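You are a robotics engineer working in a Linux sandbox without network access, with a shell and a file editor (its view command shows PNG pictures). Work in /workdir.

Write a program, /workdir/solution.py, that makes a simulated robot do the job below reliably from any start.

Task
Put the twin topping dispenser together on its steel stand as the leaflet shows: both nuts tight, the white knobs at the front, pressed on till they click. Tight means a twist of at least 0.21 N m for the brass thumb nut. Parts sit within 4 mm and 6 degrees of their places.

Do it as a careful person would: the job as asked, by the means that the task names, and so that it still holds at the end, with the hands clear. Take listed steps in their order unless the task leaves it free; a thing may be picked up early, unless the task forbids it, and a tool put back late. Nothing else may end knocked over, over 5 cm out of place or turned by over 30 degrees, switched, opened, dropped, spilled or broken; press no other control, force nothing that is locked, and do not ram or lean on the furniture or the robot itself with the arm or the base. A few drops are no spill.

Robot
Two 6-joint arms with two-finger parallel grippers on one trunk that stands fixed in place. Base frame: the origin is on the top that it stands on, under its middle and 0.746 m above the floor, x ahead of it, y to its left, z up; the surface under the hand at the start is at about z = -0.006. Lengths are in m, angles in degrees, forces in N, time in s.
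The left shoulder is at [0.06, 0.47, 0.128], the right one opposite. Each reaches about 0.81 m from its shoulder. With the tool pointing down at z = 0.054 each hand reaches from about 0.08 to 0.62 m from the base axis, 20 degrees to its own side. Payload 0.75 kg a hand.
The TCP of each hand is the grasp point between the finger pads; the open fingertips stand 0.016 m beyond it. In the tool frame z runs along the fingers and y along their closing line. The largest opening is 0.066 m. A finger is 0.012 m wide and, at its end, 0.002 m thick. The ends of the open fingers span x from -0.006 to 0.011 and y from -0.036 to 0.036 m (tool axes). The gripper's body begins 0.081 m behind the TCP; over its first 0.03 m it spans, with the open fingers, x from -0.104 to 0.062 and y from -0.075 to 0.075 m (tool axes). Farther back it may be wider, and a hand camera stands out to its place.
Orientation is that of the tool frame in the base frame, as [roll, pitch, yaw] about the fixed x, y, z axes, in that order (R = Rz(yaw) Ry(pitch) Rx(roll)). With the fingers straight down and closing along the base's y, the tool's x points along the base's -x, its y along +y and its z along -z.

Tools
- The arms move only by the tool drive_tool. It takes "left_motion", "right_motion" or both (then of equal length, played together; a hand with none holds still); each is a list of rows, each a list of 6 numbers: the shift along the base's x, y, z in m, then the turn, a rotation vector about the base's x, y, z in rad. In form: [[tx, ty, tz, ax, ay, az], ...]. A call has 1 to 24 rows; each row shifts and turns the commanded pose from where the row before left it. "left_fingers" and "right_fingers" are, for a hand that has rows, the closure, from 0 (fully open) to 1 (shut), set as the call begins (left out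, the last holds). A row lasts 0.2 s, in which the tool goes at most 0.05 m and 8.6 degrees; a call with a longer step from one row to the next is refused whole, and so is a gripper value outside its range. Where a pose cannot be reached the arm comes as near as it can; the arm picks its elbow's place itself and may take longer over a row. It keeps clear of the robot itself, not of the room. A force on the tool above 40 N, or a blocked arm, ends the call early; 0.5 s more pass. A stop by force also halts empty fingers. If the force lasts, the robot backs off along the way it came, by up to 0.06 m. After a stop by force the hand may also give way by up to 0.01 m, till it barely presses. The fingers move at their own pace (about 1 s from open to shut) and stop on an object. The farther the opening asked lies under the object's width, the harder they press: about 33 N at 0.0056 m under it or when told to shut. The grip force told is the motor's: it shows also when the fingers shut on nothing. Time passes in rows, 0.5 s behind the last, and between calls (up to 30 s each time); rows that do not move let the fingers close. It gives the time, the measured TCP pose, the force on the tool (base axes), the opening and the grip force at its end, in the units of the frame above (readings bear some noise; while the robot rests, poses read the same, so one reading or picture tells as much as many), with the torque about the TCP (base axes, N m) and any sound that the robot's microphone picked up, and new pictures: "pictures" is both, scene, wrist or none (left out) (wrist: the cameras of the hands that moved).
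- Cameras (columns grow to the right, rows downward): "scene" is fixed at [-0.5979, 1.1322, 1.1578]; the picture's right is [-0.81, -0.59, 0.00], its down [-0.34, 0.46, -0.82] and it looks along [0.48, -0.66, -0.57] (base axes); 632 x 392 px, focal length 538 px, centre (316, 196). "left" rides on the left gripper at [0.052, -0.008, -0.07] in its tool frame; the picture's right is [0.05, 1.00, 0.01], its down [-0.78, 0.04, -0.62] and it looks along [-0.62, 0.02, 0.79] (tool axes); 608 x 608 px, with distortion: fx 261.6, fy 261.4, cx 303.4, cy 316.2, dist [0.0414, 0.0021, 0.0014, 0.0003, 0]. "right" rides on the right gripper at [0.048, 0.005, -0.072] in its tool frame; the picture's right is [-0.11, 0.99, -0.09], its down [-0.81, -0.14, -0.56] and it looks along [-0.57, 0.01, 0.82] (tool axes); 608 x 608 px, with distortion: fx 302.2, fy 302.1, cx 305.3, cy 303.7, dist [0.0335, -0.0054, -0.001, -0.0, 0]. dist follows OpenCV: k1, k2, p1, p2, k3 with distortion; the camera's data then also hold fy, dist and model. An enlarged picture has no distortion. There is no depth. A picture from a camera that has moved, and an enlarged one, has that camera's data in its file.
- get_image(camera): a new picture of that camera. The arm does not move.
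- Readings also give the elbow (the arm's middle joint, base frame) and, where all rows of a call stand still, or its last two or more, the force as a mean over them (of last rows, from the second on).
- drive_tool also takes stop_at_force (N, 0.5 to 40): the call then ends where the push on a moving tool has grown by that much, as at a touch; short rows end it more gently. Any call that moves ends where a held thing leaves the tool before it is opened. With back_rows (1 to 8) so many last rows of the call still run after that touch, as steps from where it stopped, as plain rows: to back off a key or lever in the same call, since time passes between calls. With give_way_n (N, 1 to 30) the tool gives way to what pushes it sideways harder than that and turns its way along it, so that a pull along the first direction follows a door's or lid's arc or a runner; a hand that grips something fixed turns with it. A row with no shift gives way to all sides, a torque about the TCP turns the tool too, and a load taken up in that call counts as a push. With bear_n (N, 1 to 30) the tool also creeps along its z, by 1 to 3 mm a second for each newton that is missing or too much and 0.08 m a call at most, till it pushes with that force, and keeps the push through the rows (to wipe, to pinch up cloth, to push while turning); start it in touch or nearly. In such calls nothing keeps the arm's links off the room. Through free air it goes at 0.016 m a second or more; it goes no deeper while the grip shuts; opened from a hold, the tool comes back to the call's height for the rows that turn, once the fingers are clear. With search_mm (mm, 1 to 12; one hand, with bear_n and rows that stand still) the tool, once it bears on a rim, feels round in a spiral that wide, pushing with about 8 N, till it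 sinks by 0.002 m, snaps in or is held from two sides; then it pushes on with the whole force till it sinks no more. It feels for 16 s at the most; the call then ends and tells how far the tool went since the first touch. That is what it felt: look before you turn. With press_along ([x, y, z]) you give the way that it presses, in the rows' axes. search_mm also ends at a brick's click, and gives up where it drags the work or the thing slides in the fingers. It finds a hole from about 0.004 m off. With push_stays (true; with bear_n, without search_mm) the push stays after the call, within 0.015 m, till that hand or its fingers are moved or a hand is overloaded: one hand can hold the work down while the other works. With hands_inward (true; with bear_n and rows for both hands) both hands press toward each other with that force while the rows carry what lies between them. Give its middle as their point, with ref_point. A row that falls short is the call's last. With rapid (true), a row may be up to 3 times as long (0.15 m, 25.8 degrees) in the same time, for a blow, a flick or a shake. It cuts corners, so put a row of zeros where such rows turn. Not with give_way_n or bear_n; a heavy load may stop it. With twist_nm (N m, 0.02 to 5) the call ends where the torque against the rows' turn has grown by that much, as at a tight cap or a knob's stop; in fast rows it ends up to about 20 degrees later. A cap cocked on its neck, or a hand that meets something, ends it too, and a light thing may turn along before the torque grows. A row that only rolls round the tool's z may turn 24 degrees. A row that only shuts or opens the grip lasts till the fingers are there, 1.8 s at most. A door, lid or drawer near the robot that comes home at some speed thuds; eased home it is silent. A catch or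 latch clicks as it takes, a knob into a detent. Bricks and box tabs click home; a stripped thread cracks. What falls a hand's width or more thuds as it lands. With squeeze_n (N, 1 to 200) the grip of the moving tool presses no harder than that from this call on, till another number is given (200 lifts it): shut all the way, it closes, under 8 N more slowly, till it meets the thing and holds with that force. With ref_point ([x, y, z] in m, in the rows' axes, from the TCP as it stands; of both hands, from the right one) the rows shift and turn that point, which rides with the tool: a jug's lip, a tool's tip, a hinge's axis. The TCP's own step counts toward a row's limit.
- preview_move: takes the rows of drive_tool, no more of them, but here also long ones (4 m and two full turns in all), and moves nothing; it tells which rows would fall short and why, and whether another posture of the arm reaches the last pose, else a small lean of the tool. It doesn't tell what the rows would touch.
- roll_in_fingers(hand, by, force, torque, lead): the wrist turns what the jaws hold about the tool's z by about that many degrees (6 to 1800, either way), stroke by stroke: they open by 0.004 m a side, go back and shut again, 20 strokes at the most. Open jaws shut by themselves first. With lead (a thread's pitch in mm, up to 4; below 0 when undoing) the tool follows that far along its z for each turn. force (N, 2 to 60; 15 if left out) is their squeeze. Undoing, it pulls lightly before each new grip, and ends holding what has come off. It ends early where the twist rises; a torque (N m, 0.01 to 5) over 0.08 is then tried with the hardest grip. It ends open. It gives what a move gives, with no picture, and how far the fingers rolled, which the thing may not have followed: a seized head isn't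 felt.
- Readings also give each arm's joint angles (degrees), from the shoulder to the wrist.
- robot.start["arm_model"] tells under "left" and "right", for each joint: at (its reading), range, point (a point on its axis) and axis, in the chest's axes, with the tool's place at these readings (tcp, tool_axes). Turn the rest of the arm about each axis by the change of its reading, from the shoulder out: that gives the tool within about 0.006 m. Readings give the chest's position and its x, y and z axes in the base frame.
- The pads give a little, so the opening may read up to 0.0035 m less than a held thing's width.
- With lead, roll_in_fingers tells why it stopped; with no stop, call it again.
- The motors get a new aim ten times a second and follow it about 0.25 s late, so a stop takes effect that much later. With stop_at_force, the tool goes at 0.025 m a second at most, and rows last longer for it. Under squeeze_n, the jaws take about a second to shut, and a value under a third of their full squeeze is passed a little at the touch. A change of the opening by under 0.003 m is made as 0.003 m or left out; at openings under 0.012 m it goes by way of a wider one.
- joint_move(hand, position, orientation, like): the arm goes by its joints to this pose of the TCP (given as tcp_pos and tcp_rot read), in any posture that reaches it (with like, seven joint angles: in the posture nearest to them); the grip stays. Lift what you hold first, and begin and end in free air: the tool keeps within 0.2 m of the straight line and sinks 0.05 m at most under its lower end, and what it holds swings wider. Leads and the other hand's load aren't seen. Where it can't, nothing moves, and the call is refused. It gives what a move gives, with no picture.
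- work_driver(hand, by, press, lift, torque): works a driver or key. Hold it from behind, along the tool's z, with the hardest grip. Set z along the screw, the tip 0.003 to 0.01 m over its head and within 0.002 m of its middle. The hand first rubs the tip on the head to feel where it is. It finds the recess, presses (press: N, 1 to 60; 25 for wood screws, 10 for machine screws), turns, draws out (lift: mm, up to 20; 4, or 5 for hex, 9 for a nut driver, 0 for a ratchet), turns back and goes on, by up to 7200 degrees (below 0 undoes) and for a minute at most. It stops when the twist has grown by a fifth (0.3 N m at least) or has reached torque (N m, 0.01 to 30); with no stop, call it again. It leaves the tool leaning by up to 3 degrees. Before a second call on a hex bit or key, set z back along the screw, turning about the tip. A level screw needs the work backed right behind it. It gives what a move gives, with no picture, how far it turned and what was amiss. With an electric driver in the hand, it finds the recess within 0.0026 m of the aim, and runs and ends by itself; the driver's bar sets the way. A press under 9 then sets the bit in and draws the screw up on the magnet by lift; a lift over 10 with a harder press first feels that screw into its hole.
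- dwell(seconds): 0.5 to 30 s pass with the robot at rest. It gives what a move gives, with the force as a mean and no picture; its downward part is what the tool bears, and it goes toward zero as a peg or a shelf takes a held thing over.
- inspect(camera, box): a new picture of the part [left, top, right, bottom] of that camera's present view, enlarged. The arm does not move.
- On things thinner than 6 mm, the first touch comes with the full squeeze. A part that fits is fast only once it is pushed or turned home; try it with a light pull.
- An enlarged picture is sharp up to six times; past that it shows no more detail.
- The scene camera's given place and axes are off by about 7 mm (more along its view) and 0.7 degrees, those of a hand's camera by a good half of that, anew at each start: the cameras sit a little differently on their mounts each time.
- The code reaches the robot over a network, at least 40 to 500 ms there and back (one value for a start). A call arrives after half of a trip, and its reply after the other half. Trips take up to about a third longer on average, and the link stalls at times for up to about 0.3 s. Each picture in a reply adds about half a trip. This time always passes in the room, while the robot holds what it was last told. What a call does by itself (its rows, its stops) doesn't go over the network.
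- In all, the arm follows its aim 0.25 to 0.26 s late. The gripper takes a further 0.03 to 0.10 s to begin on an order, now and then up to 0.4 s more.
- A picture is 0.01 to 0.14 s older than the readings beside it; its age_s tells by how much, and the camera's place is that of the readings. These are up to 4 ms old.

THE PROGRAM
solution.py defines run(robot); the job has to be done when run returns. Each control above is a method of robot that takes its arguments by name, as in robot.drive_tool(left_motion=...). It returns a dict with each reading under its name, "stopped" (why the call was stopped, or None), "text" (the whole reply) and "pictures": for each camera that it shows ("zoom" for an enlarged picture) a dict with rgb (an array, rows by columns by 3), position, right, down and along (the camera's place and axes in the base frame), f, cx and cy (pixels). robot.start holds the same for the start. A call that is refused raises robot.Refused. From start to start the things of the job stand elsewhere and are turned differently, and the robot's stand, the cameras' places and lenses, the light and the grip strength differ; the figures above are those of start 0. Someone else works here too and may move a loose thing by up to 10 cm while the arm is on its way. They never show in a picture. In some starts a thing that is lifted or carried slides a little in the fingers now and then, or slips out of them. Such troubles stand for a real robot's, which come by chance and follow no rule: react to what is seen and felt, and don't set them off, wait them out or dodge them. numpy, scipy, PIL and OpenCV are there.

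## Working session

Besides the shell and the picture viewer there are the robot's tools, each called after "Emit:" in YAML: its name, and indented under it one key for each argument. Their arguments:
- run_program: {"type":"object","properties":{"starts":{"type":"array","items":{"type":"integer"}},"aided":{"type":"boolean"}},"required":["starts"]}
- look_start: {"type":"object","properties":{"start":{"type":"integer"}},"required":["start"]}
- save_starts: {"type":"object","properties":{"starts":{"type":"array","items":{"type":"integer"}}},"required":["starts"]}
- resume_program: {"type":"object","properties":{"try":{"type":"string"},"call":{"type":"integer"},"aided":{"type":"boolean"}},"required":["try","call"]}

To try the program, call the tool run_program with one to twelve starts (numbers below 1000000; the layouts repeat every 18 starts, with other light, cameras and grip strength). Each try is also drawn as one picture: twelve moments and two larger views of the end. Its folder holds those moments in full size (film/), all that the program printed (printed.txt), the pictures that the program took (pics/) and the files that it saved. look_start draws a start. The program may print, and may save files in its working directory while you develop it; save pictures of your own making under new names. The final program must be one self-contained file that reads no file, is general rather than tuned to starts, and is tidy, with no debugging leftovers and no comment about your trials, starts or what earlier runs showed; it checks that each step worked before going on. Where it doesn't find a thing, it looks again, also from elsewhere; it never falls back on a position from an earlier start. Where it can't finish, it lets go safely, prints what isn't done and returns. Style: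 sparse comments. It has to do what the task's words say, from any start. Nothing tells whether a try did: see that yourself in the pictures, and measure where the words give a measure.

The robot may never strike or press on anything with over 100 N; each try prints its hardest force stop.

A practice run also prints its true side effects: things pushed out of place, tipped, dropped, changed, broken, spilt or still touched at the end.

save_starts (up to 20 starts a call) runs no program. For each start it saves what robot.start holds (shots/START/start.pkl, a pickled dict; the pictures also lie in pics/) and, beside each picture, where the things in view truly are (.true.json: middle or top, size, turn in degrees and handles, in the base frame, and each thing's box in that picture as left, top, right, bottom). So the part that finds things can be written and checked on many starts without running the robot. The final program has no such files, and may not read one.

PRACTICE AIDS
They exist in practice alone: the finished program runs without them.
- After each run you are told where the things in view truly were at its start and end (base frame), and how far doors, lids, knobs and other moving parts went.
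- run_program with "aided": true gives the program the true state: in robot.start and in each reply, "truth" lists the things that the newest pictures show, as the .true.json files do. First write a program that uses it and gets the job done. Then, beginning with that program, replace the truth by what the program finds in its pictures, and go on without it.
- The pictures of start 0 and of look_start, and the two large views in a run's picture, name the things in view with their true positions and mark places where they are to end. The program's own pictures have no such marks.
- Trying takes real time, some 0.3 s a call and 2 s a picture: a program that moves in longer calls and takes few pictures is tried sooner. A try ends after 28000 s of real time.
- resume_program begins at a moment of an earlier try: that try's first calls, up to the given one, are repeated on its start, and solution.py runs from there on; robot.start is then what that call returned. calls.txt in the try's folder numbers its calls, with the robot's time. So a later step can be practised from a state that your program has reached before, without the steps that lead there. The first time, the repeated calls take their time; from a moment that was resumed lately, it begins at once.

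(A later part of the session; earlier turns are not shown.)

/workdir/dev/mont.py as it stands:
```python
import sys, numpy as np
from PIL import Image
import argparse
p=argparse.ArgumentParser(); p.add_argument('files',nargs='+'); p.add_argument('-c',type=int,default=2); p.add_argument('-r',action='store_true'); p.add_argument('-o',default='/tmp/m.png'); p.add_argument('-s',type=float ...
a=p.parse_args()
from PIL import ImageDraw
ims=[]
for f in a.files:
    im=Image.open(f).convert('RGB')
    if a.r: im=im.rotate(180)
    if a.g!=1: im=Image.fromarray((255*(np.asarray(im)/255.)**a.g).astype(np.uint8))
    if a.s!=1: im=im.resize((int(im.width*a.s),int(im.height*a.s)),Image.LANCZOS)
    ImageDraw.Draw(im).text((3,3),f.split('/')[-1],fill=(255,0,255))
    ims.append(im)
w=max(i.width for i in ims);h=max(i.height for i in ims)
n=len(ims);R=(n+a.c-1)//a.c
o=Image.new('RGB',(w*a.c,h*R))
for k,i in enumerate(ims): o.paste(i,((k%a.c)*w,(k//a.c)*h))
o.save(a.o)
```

```bash
cd /workdir; grep -n "FAILED\|==\|search\|rated" runs/067_start110/log.txt | cut -c1-220 | head -50
```

```text
4:37 == dish 0 right 0 lean 10 0.0555 [63.0, 36.0, 76.0, 5.0, 58.0, -39.0]
20:80 == bridge 0 left 0 lean 10 0.0555 [-62.0, 28.0, 73.0, -1.0, 71.0, 23.0]
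35:121 == nut -1 right 0 lean 0 0.0297 [56.0, 16.0, 88.0, -2.0, 74.0, 7.0]
73:301 == nut 1 left 0 lean 0 0.0297 [-57.0, 12.0, 95.0, 3.0, 75.0, -3.0]
113:476 == chute -1 right 0 lean 0 0.0456 [62.0, 28.0, 69.0, -1.0, 81.0, -37.0]
130:521 == chute 1 left 0 lean 10 0.0456 [-60.0, 19.0, 85.0, -2.0, 69.0, 26.0]
147:563 == wheel -1 right 0 lean 0 0.0241 [57.0, 18.0, 81.0, 9.0, 68.0, 46.0]
162:602 == wheel 1 left 0 lean 10 0.0241 [-54.0, 17.0, 83.0, -14.0, 74.0, -55.0]
178:641 == hopper -1 right 0 lean 40 0.0555 [76.0, 14.0, 79.0, -40.0, 73.0, 75.0]
194:689 == hopper 1 left 0 lean 30 0.0555 [-73.0, 17.0, 71.0, 32.0, 87.0, -79.0]
201:706 FAILED a hopper slipped out of the fingers
209:735 rated hopper [(0.39, '[174.2 -184.0 40.4]', 0.0), (0.31, '[196.8 -58.6 37.0]', 0.31), (0.31, '[220.1 -129.4 40.4]', -0.0), (0.3, '[191.6 -164.9 54.6]', 1.0)]
214:753 rated hopper [(0.28, '[601.4 11.7 23.6]', -0.03), (0.28, '[601.5 11.6 23.6]', -0.03), (0.26, '[621.5 39.7 39.5]', -0.0), (0.26, '[621.5 39.7 39.5]', -0.0)]
215:753 search 8 []
220:771 rated hopper [(0.33, '[143.5 422.7 40.2]', -0.0), (0.22, '[188.8 541.6 40.7]', 0.0), (0.22, '[151.1 510.2 40.3]', 0.0), (0.21, '[151.0 509.8 40.4]', 0.0)]
221:771 search 4 []
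226:784 rated hopper [(0.22, '[621.1 40.4 40.4]', 0.0), (0.22, '[620.9 40.3 40.5]', 0.0), (0.22, '[621.1 40.4 40.3]', 0.0), (0.21, '[594.4 45.6 37.1]', 0.31)]
227:784 search 4 []
232:800 rated hopper [(0.25, '[196.3 562.3 54.8]', 1.0), (0.23, '[225.0 561.4 40.7]', -0.0), (0.2, '[229.9 555.6 23.0]', -0.03), (0.2, '[229.8 559.0 22.1]', -0.03)]
233:800 search 4 []
238:814 rated hopper [(0.28, '[460.3 -188.7 40.4]', -0.0), (0.26, '[445.4 -164.6 37.0]', 0.31), (0.24, '[433.3 -223.1 36.9]', 0.31), (0.23, '[423.1 -398.0 40.3]', 0.0)]
239:814 search 4 []
244:832 rated hopper [(0.3, '[544.6 -314.4 40.0]', -0.0), (0.27, '[528.0 -207.2 37.0]', 0.31), (0.26, '[536.1 -313.5 40.4]', -0.0), (0.24, '[542.9 -317.8 36.8]', 0.31)]
245:832 search 4 []
250:849 rated hopper [(0.25, '[262.1 -120.3 54.3]', 1.0), (0.25, '[295.1 -101.7 37.8]', 0.31), (0.25, '[26.7 -329.8 37.0]', 0.31), (0.24, '[307.8 -107.2 39.8]', 0.0)]
251:849 search 4 []
252:849 FAILED 1760, in plan
270:880 rated hopper [(0.36, '[226.7 -120.0 54.7]', 1.0), (0.31, '[208.9 -145.0 40.4]', 0.0), (0.31, '[205.8 -145.0 37.0]', 0.31), (0.3, '[223.6 -124.3 40.4]', -0.0)]
275:897 rated hopper [(0.34, '[153.0 431.8 54.9]', 1.0), (0.26, '[621.5 39.8 39.8]', -0.0), (0.26, '[621.5 39.8 39.8]', -0.0), (0.26, '[621.5 39.8 39.8]', -0.0)]
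276:897 search 8 []
281:915 rated hopper [(0.33, '[143.5 422.5 40.0]', -0.0), (0.23, '[125.0 423.7 22.6]', -0.03), (0.22, '[186.7 551.8 40.3]', 0.0), (0.21, '[193.1 514.6 40.1]', -0.0)]
282:915 search 4 []
287:927 rated hopper [(0.29, '[213.4 -277.7 54.7]', 1.0), (0.22, '[621.2 40.1 40.3]', 0.0), (0.22, '[621.4 40.4 40.3]', 0.0), (0.22, '[221.9 -206.6 36.9]', 0.31)]
288:927 search 4 []
293:943 rated hopper [(0.26, '[196.7 561.3 54.9]', 1.0), (0.2, '[209.6 52.0 40.3]', -0.0), (0.2, '[228.7 541.5 41.2]', 0.0), (0.2, '[229.4 557.7 22.1]', -0.03)]
294:943 search 4 []
299:957 rated hopper [(0.25, '[500.3 -210.3 54.8]', 1.0), (0.24, '[446.3 -164.6 36.9]', 0.31), (0.23, '[451.1 -219.3 40.4]', 0.0), (0.23, '[471.3 -228.2 22.7]', -0.03)]
300:957 search 4 []
305:975 rated hopper [(0.28, '[526.3 -205.8 36.9]', 0.31), (0.28, '[543.8 -309.2 39.9]', -0.0), (0.28, '[545.9 -325.9 40.4]', 0.0), (0.24, '[535.6 -264.2 40.1]', -0.0)]
306:975 search 4 []
311:992 rated hopper [(0.26, '[26.8 -328.5 37.0]', 0.31), (0.26, '[295.7 -106.6 37.6]', 0.31), (0.24, '[511.5 -107.2 40.5]', -0.0), (0.24, '[307.2 -106.7 39.5]', 0.0)]
312:992 search 4 []
313:992 FAILED 1760, in plan
331:1024 rated hopper [(0.43, '[220.0 -128.4 54.7]', 1.0), (0.37, '[226.7 -4.5 22.4]', -0.03), (0.33, '[221.9 -38.2 22.6]', -0.03), (0.32, '[204.9 -146.1 40.4]', 0.0)]
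336:1041 rated hopper [(0.27, '[527.7 -324.9 53.7]', 1.0), (0.27, '[170.6 462.0 54.9]', 1.0), (0.26, '[621.6 39.9 39.7]', -0.0), (0.26, '[621.6 39.9 39.7]', -0.0)]
337:1041 search 8 []
342:1059 rated hopper [(0.23, '[186.7 553.5 40.0]', 0.0), (0.23, '[162.6 422.4 40.1]', -0.0), (0.22, '[598.4 515.7 54.3]', 1.0), (0.21, '[151.2 506.0 40.2]', -0.0)]
343:1059 search 4 []
348:1072 rated hopper [(0.25, '[271.8 -116.0 54.7]', 1.0), (0.23, '[621.1 40.1 40.4]', -0.0), (0.22, '[621.1 40.0 40.3]', -0.0), (0.22, '[621.0 40.0 40.4]', -0.0)]
349:1072 search 4 []
```

```bash
cd /workdir && grep -n "FAILED\|==\|stroke\|stand\|>" runs/067_start112/log.txt | cut -c1-200 | head -90
```

```text
2:37 1.01 -0.00378 [('stand', 0.63), ('bridge', 0.54), ('leaflet', 0.58), ('dish', 0.45), ('wheel', 0.6), ('wheel', 0.53), ('nut', 0.64), ('nut', 0.53), ('knob', 0.57), ('knob', 0.53), ('lid', 0.58), 
4:37 == room knob knob left [140.0 -60.0 13.6]
12:63 == dish 0 right 1 lean 30 0.0565 [85.0, 45.0, 68.0, 15.0, 48.0, 130.0]
20:84 == dish 0 left 0 lean 0 0.0565 [-51.0, 38.0, 71.0, 2.0, 71.0, 36.0]
36:119 == bridge 0 left 0 lean 10 0.0565 [-49.0, 28.0, 73.0, -5.0, 72.0, 41.0]
53:166 == nut -1 right 0 lean 0 0.0303 [55.0, 42.0, 46.0, -11.0, 95.0, -7.0]
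71:230 stroke False False 0 [390.7 -44.4 139.5] 152 0.029
73:247 stroke False False 311 [390.6 -44.1 134.7] 155 0.029
75:264 stroke False False 624 [390.6 -44.2 136.2] 154 0.0299
77:278 stroke False False 936 [390.0 -44.4 133.4] 154 0.0292
79:293 stroke False False 1.25e+03 [390.5 -44.6 136.8] 154 0.029
81:305 stroke False False 1.56e+03 [390.5 -44.5 128.2] 155 0.0292
83:320 stand [-10.1 -1.9 2.6 | -0.0 -0.0 -6.6] 0.556 0.0466
86:326   > drive_tool stopped in row 1 (right hand): the held thing left the tool; the commanded pose is now the measured one
87:330 stand [-3.5 -2.7 -1.5 | 0.0 -0.0 0.2] 0.681 0.448
90:340 stand [-0.5 -0.1 -0.3 | -0.0 -0.0 0.2] 0.681 0.629
92:344 stand [4.5 -0.9 -0.0 | 0.0 0.0 -2.1] 0.478 0.362
96:346 == nut 1 left 0 lean 0 0.0303 [-41.0, 16.0, 87.0, 1.0, 76.0, 4.0]
109:394 stroke False False 0 [385.0 201.4 138.7] 154 0.029
111:408 stroke False False 312 [385.4 201.2 136.0] 155 0.0294
113:423 stroke False False 625 [385.4 201.2 135.9] 156 0.0299
115:438 stroke False False 938 [385.4 201.2 134.9] 155 0.029
117:453 stroke False False 1.25e+03 [385.3 201.5 134.4] 154 0.0299
119:467 stroke False False 1.56e+03 [385.2 201.1 133.7] 155 0.0294
121:482 stroke False True 1.88e+03 [385.5 201.2 133.0] 154 0.029
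123:492   > drive_tool stopped in row 6 (left hand): the torque grew by the amount asked; the commanded pose is now the measured one
124:492 stroke True True 2.19e+03 [385.5 201.2 133.0] -46.4 0.0285
126:501   > drive_tool stopped in row 6 (left hand): the torque grew by the amount asked; the commanded pose is now the measured one
127:501 stroke True True 2.2e+03 [385.5 201.4 133.0] -45.4 0.0285
128:505 stand [-0.2 2.9 -1.7 | -0.0 0.0 -0.1] 0.598 0.37
132:507 == chute -1 right 0 lean 20 0.0464 [58.0, 38.0, 56.0, -0.0, 72.0, -30.0]
160:595 == chute 1 left 0 lean 10 0.0464 [-46.0, 20.0, 82.0, -7.0, 71.0, 50.0]
182:644 == wheel -1 right 0 lean 0 0.0245 [55.0, 28.0, 69.0, 7.0, 61.0, 54.0]
198:684 == wheel 1 left 0 lean 10 0.0245 [-46.0, 11.0, 90.0, -4.0, 61.0, -42.0]
216:737 == hopper -1 right 0 lean 70 0.0565 [80.0, 39.0, 56.0, -81.0, 84.0, -87.0]
242:815 == hopper 1 left 0 lean 20 0.0565 [-55.0, 13.0, 73.0, 16.0, 81.0, -52.0]
261:860 == knob -1 right 1 lean 20 0.0347 [80.0, 18.0, 112.0, -15.0, 73.0, -8.0]
271:888 == knob -1 left 0 lean 40 0.0347 [-74.0, 21.0, 85.0, 43.0, 62.0, -86.0]
273:891 FAILED a knob has been moved
275:907 stand [-0.3 -1.0 1.7 | -0.0 0.0 -0.4] 0.463 0.28
283:925 == knob -1 right 1 lean 45 0.0262 [100.0, 23.0, 115.0, -46.0, 79.0, 148.0]
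293:950 == knob -1 left 0 lean 50 0.0347 [-78.0, 27.0, 82.0, 56.0, 73.0, -84.0]
309:998   > drive_tool heard: snap
311:1003 stand [0.4 -0.5 -0.7 | 0.0 -0.1 0.5] 0.487 0.35
315:1007 == knob 1 left 1 lean 10 0.0262 [-15.0, 34.0, 82.0, 4.0, 74.0, 13.0]
326:1033 == knob 1 left 0 lean 40 0.0347 [-68.0, 6.0, 108.0, 46.0, 54.0, -88.0]
343:1070   > drive_tool heard: snap
345:1075 stand [-0.7 -0.0 0.4 | 0.0 0.1 -0.1] 0.57 0.474
350:1079 == lid -1 right 0 lean 50 0.0373 [52.0, 19.0, 70.0, 23.0, 55.0, -44.0]
363:1120 == lid 1 left 0 lean 30 0.0121 [-59.0, 9.0, 75.0, 26.0, 78.0, 123.0]
```

```bash
cd /workdir && sed -n 53,96p runs/067_start112/log.txt | cut -c1-220; ls runs/067_start112 | tr '\n' ' ' | cut -c1-1500; sed -n 285,346p runs/067_start112/calls.txt | cut -c1-260
```

```text
166 == nut -1 right 0 lean 0 0.0303 [55.0, 42.0, 46.0, -11.0, 95.0, -7.0]
171 look [0.0 0.2 0.2 | 0.0 -0.0 0.0] 0.593
172 trim 0 [-0.0 0.8 -0.1] [0.2 0.6 -0.7 | -0.4 0.1 -0.2]
173 trim 0 [-0.2 -0.1 -0.1] [-0.3 0.1 -0.0 | -0.2 -0.0 -0.2]
174 width 0.0288 0.0303 [-0.2 0.5 -0.5 | 0.1 -0.1 -0.2]
176 held [0.6 0.8 -0.4 | 0.8 0.0 -0.0] 0.673
189 measure [-0.5 -0.9 -0.7 | -0.9 0.2 0.0] [-0.0 -0.3 0.0 | 0.0 -0.0 0.0] [0.66, 0.73, 0.65, 0.63, 0.54, 0.61]
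189 at [-2.0 0.3 4.7 | -1.7 0.7 0.1] 4.09 5.38
192 trim 1 [0.2 0.0 0.0] [0.1 -0.1 0.4 | 0.2 -0.2 0.1]
195 measure [0.3 0.2 -0.0 | 0.0 0.0 0.0] [0.1 0.3 0.0 | -0.0 0.0 -0.1] [0.73, 0.66, 0.54, 0.62]
195 at [1.3 1.1 4.3 | 0.4 -0.3 0.1] 4.13 4.53
202 trim 4 [0.7 -0.1 0.0] [0.4 -0.5 4.3 | 0.1 -0.1 0.0]
205 measure [-0.2 0.6 0.2 | 2.1 0.9 0.0] [0.2 0.3 0.0 | -0.0 -0.0 -0.0] [0.7, 0.68, 0.5, 0.62]
205 at [-1.0 0.3 8.1 | 2.2 1.1 0.1] 7.2 8.91
211 trim 3 [0.1 -0.2 -0.0] [-0.2 -0.1 -1.6 | -0.2 -0.4 -0.1]
214 measure [-0.3 -0.8 -0.0 | -2.1 -0.8 -0.0] [-0.1 -0.1 0.0 | -0.0 0.0 0.1] [0.71, 0.65, 0.45, 0.6]
214 at [0.3 -0.5 -0.7 | -2.6 -1.1 -0.5] -1.61 0.292
223 trim 4 [-0.2 1.0 0.1] [0.4 0.9 3.2 | 0.5 -0.3 0.3]
230 stroke False False 0 [390.7 -44.4 139.5] 152 0.029
240 trim 4 [-1.2 0.1 -0.0] [-0.9 0.8 -1.4 | -0.2 0.2 -0.0]
247 stroke False False 311 [390.6 -44.1 134.7] 155 0.029
257 trim 4 [0.8 1.2 0.0] [1.3 0.4 -0.6 | 0.3 -0.2 0.1]
264 stroke False False 624 [390.6 -44.2 136.2] 154 0.0299
271 trim 3 [0.0 0.1 0.0] [-0.0 0.1 -1.2 | -0.2 -0.4 0.0]
278 stroke False False 936 [390.0 -44.4 133.4] 154 0.0292
286 trim 2 [-0.2 0.6 0.0] [0.2 0.6 1.5 | 0.3 0.1 0.0]
293 stroke False False 1.25e+03 [390.5 -44.6 136.8] 154 0.029
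298 trim 1 [0.3 0.1 0.1] [0.3 -0.0 -1.1 | -0.2 -0.0 0.4]
305 stroke False False 1.56e+03 [390.5 -44.5 128.2] 155 0.0292
315 trim 4 [0.3 0.7 0.4] [0.1 1.0 0.8 | -3.1 -3.8 1.2]
320 stand [-10.1 -1.9 2.6 | -0.0 -0.0 -6.6] 0.556 0.0466
320 refit [0.48, 0.49, 0.53]
325 trim 0 [-0.7 -0.6 -0.0] [-0.8 -0.1 -1.0 | 0.2 0.4 -0.0]
326   > drive_tool stopped in row 1 (right hand): the held thing left the tool; the commanded pose is now the measured one
330 stand [-3.5 -2.7 -1.5 | 0.0 -0.0 0.2] 0.681 0.448
330 refit [0.47, 0.56]
335 trim 0 [-0.3 0.6 0.1] [0.1 0.7 -1.0 | -0.4 0.1 0.2]
340 stand [-0.5 -0.1 -0.3 | -0.0 -0.0 0.2] 0.681 0.629
340 refit [0.48, 0.56]
344 stand [4.5 -0.9 -0.0 | 0.0 0.0 -2.1] 0.478 0.362
346 refit [0.53, 0.54]
346 seated [0.5 -0.0 -0.0 | -0.4 0.5 0.0] 0.659
346 checkpoint 996 s cpu 118 MB 494
346 == nut 1 left 0 lean 0 0.0303 [-41.0, 16.0, 87.0, 1.0, 76.0, 4.0]
c1007.pkl c1033.pkl c1079.pkl c1120.pkl c1166.pkl c119.pkl c166.pkl c346.pkl c37.pkl c507.pkl c595.pkl c644.pkl c684.pkl c737.pkl c815.pkl c84.pkl c860.pkl c888.pkl c891.pkl c907.pkl c950.pkl calls.txt film film.png log.pkl log.txt pics printed.txt solution.py start.pkl v042_look.jpg v042_look.pkl v054_rest.jpg v054_rest.pkl v055_held.jpg v055_held.pkl v059_held.jpg v059_held.pkl v069_look.jpg v069_look.pkl v075_held.jpg v075_held.pkl v080_held.jpg v080_held.pkl v090_look.jpg v090_look.pkl v095_held.jpg v095_held.pkl v1003_stand.jpg v1003_stand.pkl v1005_seated.jpg v1005_seated.pkl v1007_seated.jpg v1007_seated.pkl v1012_look.jpg v1012_look.pkl v1015_look.jpg v1015_look.pkl v1024_rest.jpg v1024_rest.pkl v1025_held.jpg v1025_held.pkl v1029_held.jpg v1029_held.pkl v1036_look.jpg v1036_look.pkl v1039_look.jpg v1039_look.pkl v1044_held.jpg v1044_held.pkl v1056_measure.jpg v1056_measure.pkl v1069_measure.jpg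 v1069_measure.pkl v1075_stand.jpg v1075_stand.pkl v1077_seated.jpg v1077_seated.pkl v1079_seated.jpg v1079_seated.pkl v107_measure.jpg v107_measure.pkl v1085_look.jpg v1085_look.pkl v1095_held.jpg v1095_held.pkl v1107_measure.jpg v1107_measure.pkl v1116_measure.jpg v1116_measure.pkl v1120_seated.jpg v1120_seated.pkl v1126_look.jpg v1126_look.pkl v1136_held.jpg v1136_held.pkl v1150_measure.jpg v1150_measure.pkl v1156_measure.jpg v1156_measure.pkl v115_measure.jpg v115_measure.pkl v1160_seated.jpg v1160_seated.pkl v119_seated.jpg v119_seated.pkl v124_look.jpg v124_look.pkl v130_
285 549.9 s drive_tool
286 551.0 s drive_tool
287 554.6 s drive_tool
288 556.6 s drive_tool
289 558.7 s drive_tool
290 560.7 s drive_tool
291 562.7 s drive_tool
292 564.9 s drive_tool
293 567.0 s drive_tool
294 569.2 s drive_tool
295 570.1 s joint_move
296 575.5 s drive_tool
297 580.4 s drive_tool
298 581.4 s drive_tool
299 585.0 s drive_tool
300 587.5 s drive_tool
301 589.7 s drive_tool
302 591.7 s drive_tool
303 593.8 s drive_tool
304 595.8 s drive_tool
305 597.8 s drive_tool
306 600.0 s drive_tool
307 600.9 s joint_move
308 606.4 s drive_tool
309 611.3 s drive_tool
310 613.1 s drive_tool
311 614.9 s drive_tool
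312 617.6 s drive_tool
313 621.0 s drive_tool
314 623.1 s drive_tool
315 624.1 s drive_tool
316 628.9 s drive_tool
317 632.0 s drive_tool
318 634.0 s drive_tool
319 634.1 s get_image
320 634.4 s get_image
321 636.4 s drive_tool
322 637.2 s joint_move
323 638.2 s drive_tool
324 640.7 s drive_tool
325 641.9 s drive_tool
326 644.4 s drive_tool
327 647.2 s drive_tool
328 649.3 s drive_tool
329 649.4 s get_image
330 649.6 s get_image
331 651.6 s drive_tool
332 652.4 s joint_move
333 653.5 s drive_tool
334 655.9 s drive_tool
335 657.0 s drive_tool
336 661.8 s drive_tool
337 664.8 s drive_tool
338 666.9 s drive_tool
339 667.0 s get_image
340 667.2 s get_image
341 670.2 s drive_tool
342 672.3 s drive_tool
343 672.4 s get_image
344 672.6 s get_image
345 673.5 s inspect
346 673.7 s get_image
```

View /workdir/runs/067_start110/film.png

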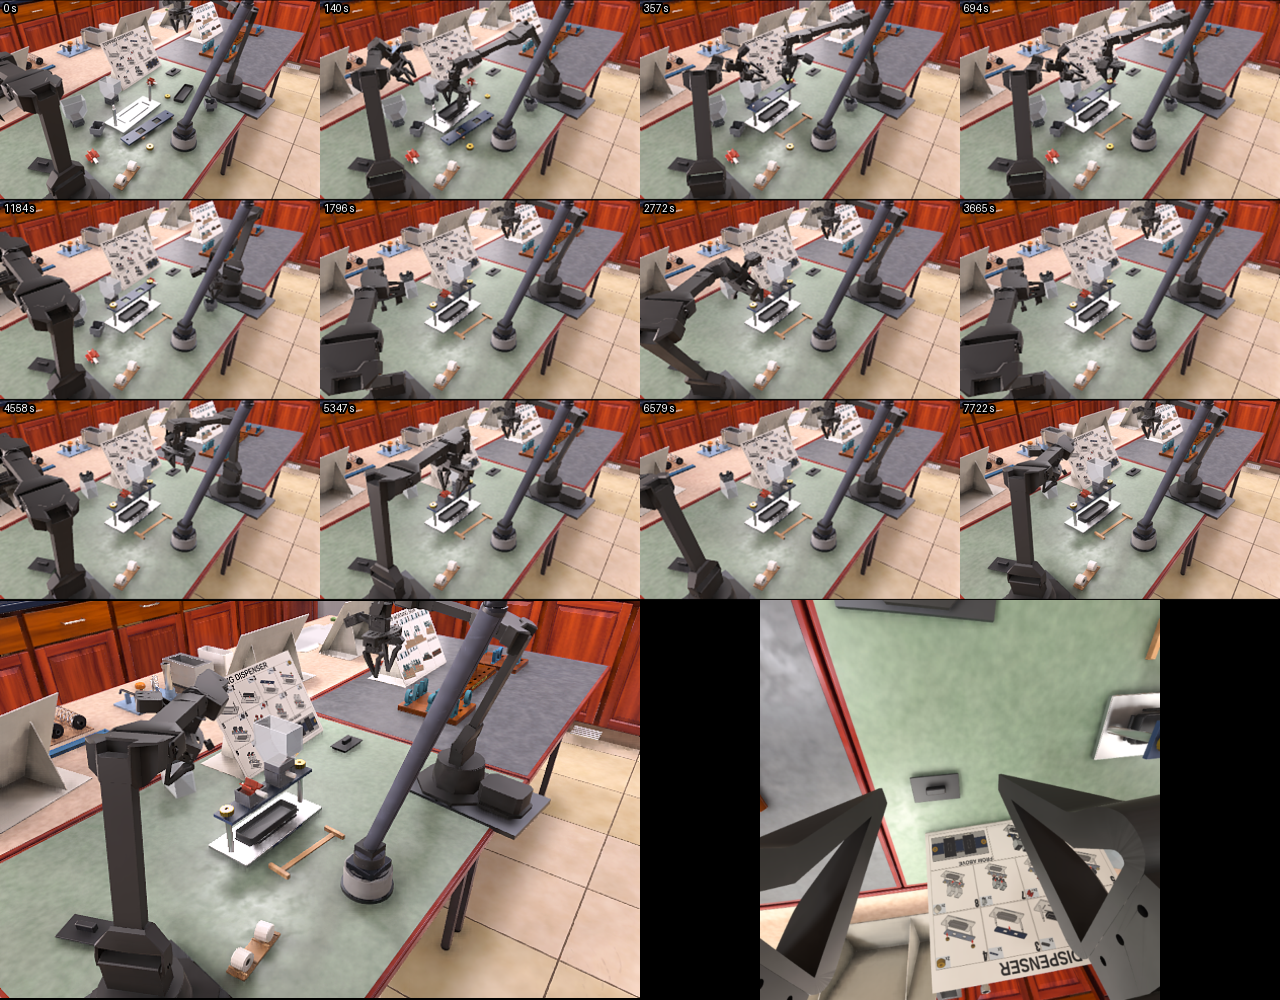

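```bash
cd /workdir && sed -n 194,210p runs/067_start110/log.txt | cut -c1-220; ls runs/067_start110/film; ls runs/067_start110 | grep -E "v(69|7[0-9])" | tr '\n' ' '; python3 dev/mont.py runs/067_start110/film/*0[79]*.* -c 2 -s 1.3 2>&1 | tail -1
```

```text
689 == hopper 1 left 0 lean 30 0.0555 [-73.0, 17.0, 71.0, 32.0, 87.0, -79.0]
695 look [-0.2 0.4 0.4 | -0.0 0.0 -0.1] 0.67
696 trim 0 [-0.5 0.0 -0.0] [0.2 0.4 -2.7 | 0.2 0.1 -0.1]
701 trim 4 [0.6 -0.7 -0.0] [-0.9 -0.4 -1.7 | 0.1 0.4 -0.2]
702 width 0.0547 0.0555 [-0.9 -0.4 -1.6 | 0.1 0.4 -0.2]
704 held [-0.9 0.3 -0.6 | 0.1 0.0 0.1] 0.776
706   > drive_tool heard: thud | stopped in row 9 (left hand): the held thing left the tool; the commanded pose is now the measured one
706 FAILED a hopper slipped out of the fingers
706 checkpoint 2218 s cpu 108 MB 486
720 stand [-0.1 0.3 -0.7 | -0.0 0.0 -0.0] 0.612 0.563
720 checkpoint 2253 s cpu 111 MB 486
735 refit [0.2, 0.25, 0.26, 0.34, 0.17, 0.24, 0.19, 0.27, 0.29, 0.29, 0.29, 0.26, 0.19, 0.18, 0.17, 0.15, 0.27, 0.05, 0.22, 0.27, 0.19, 0.1, 0.14, 0.2]
735 refit [0.15, 0.14, 0.16, 0.12, 0.18, 0.18, 0.18, 0.23, 0.13, 0.12, 0.06, 0.15, 0.19, 0.2, 0.19, 0.24, 0.14, 0.11, 0.09, 0.14, 0.21, 0.21, 0.18, 0.2]
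735 refit [0.12, 0.09, 0.12, 0.24, 0.19, 0.13, 0.23, 0.14, 0.09, 0.14, 0.1, 0.14, 0.14, 0.15, 0.09, 0.14, 0.1, 0.11, 0.12, 0.13, 0.25, 0.15, 0.12, 0.16]
735 refit [0.26, 0.18, 0.25, 0.3, 0.15, 0.19, 0.25, 0.33, 0.2, 0.19, 0.19, 0.3, 0.17, 0.17, 0.31, 0.15, 0.13, 0.07, 0.14, 0.29, 0.21, 0.15, 0.18, 0.22]
735 rated hopper [(0.39, '[174.2 -184.0 40.4]', 0.0), (0.31, '[196.8 -58.6 37.0]', 0.31), (0.31, '[220.1 -129.4 40.4]', -0.0), (0.3, '[191.6 -164.9 54.6]', 1.0)]
753 refit [0.28, 0.29, 0.28, 0.28, 0.28, 0.28, 0.29, 0.28, 0.23, 0.2, 0.18, 0.26, 0.26, 0.26, 0.26, 0.27, 0.16, 0.2, 0.17, 0.24, 0.23, 0.2, 0.21, 0.18]
00_0s.png
01_140s.png
02_357s.png
03_694s.png
04_1184s.png
05_1796s.png
06_2772s.png
07_3665s.png
08_4558s.png
09_5347s.png
10_6579s.png
11_7722s.png
v695_look.jpg v695_look.pkl v704_held.jpg v704_held.pkl v720_stand.jpg v720_stand.pkl v753_search.jpg v753_search.pkl v771_search.jpg v771_search.pkl v784_search.jpg v784_search.pkl 
```

```bash
cd /workdir && python3 - <<'EOF'
import cv2,numpy as np
a=cv2.imread('runs/067_start110/film/08_4558s.png'); print(a.shape)
a=cv2.resize(a[60:300,90:420],None,fx=2.6,fy=2.6,interpolation=cv2.INTER_CUBIC)
b=cv2.imread('runs/067_start110/v771_search.jpg'); print(b.shape)
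b=cv2.resize(b,None,fx=.7,fy=.7,interpolation=cv2.INTER_AREA)
c=cv2.imread('runs/067_start110/v784_search.jpg'); c=cv2.resize(c,None,fx=.7,fy=.7,interpolation=cv2.INTER_AREA)
W=b.shape[1]
a=cv2.copyMakeBorder(a,0,0,0,W-a.shape[1],0)
cv2.imwrite('/tmp/m.png',np.vstack([a,b,c]))
EOF
```

```text
(400, 640, 3)
(608, 2432, 3)
```

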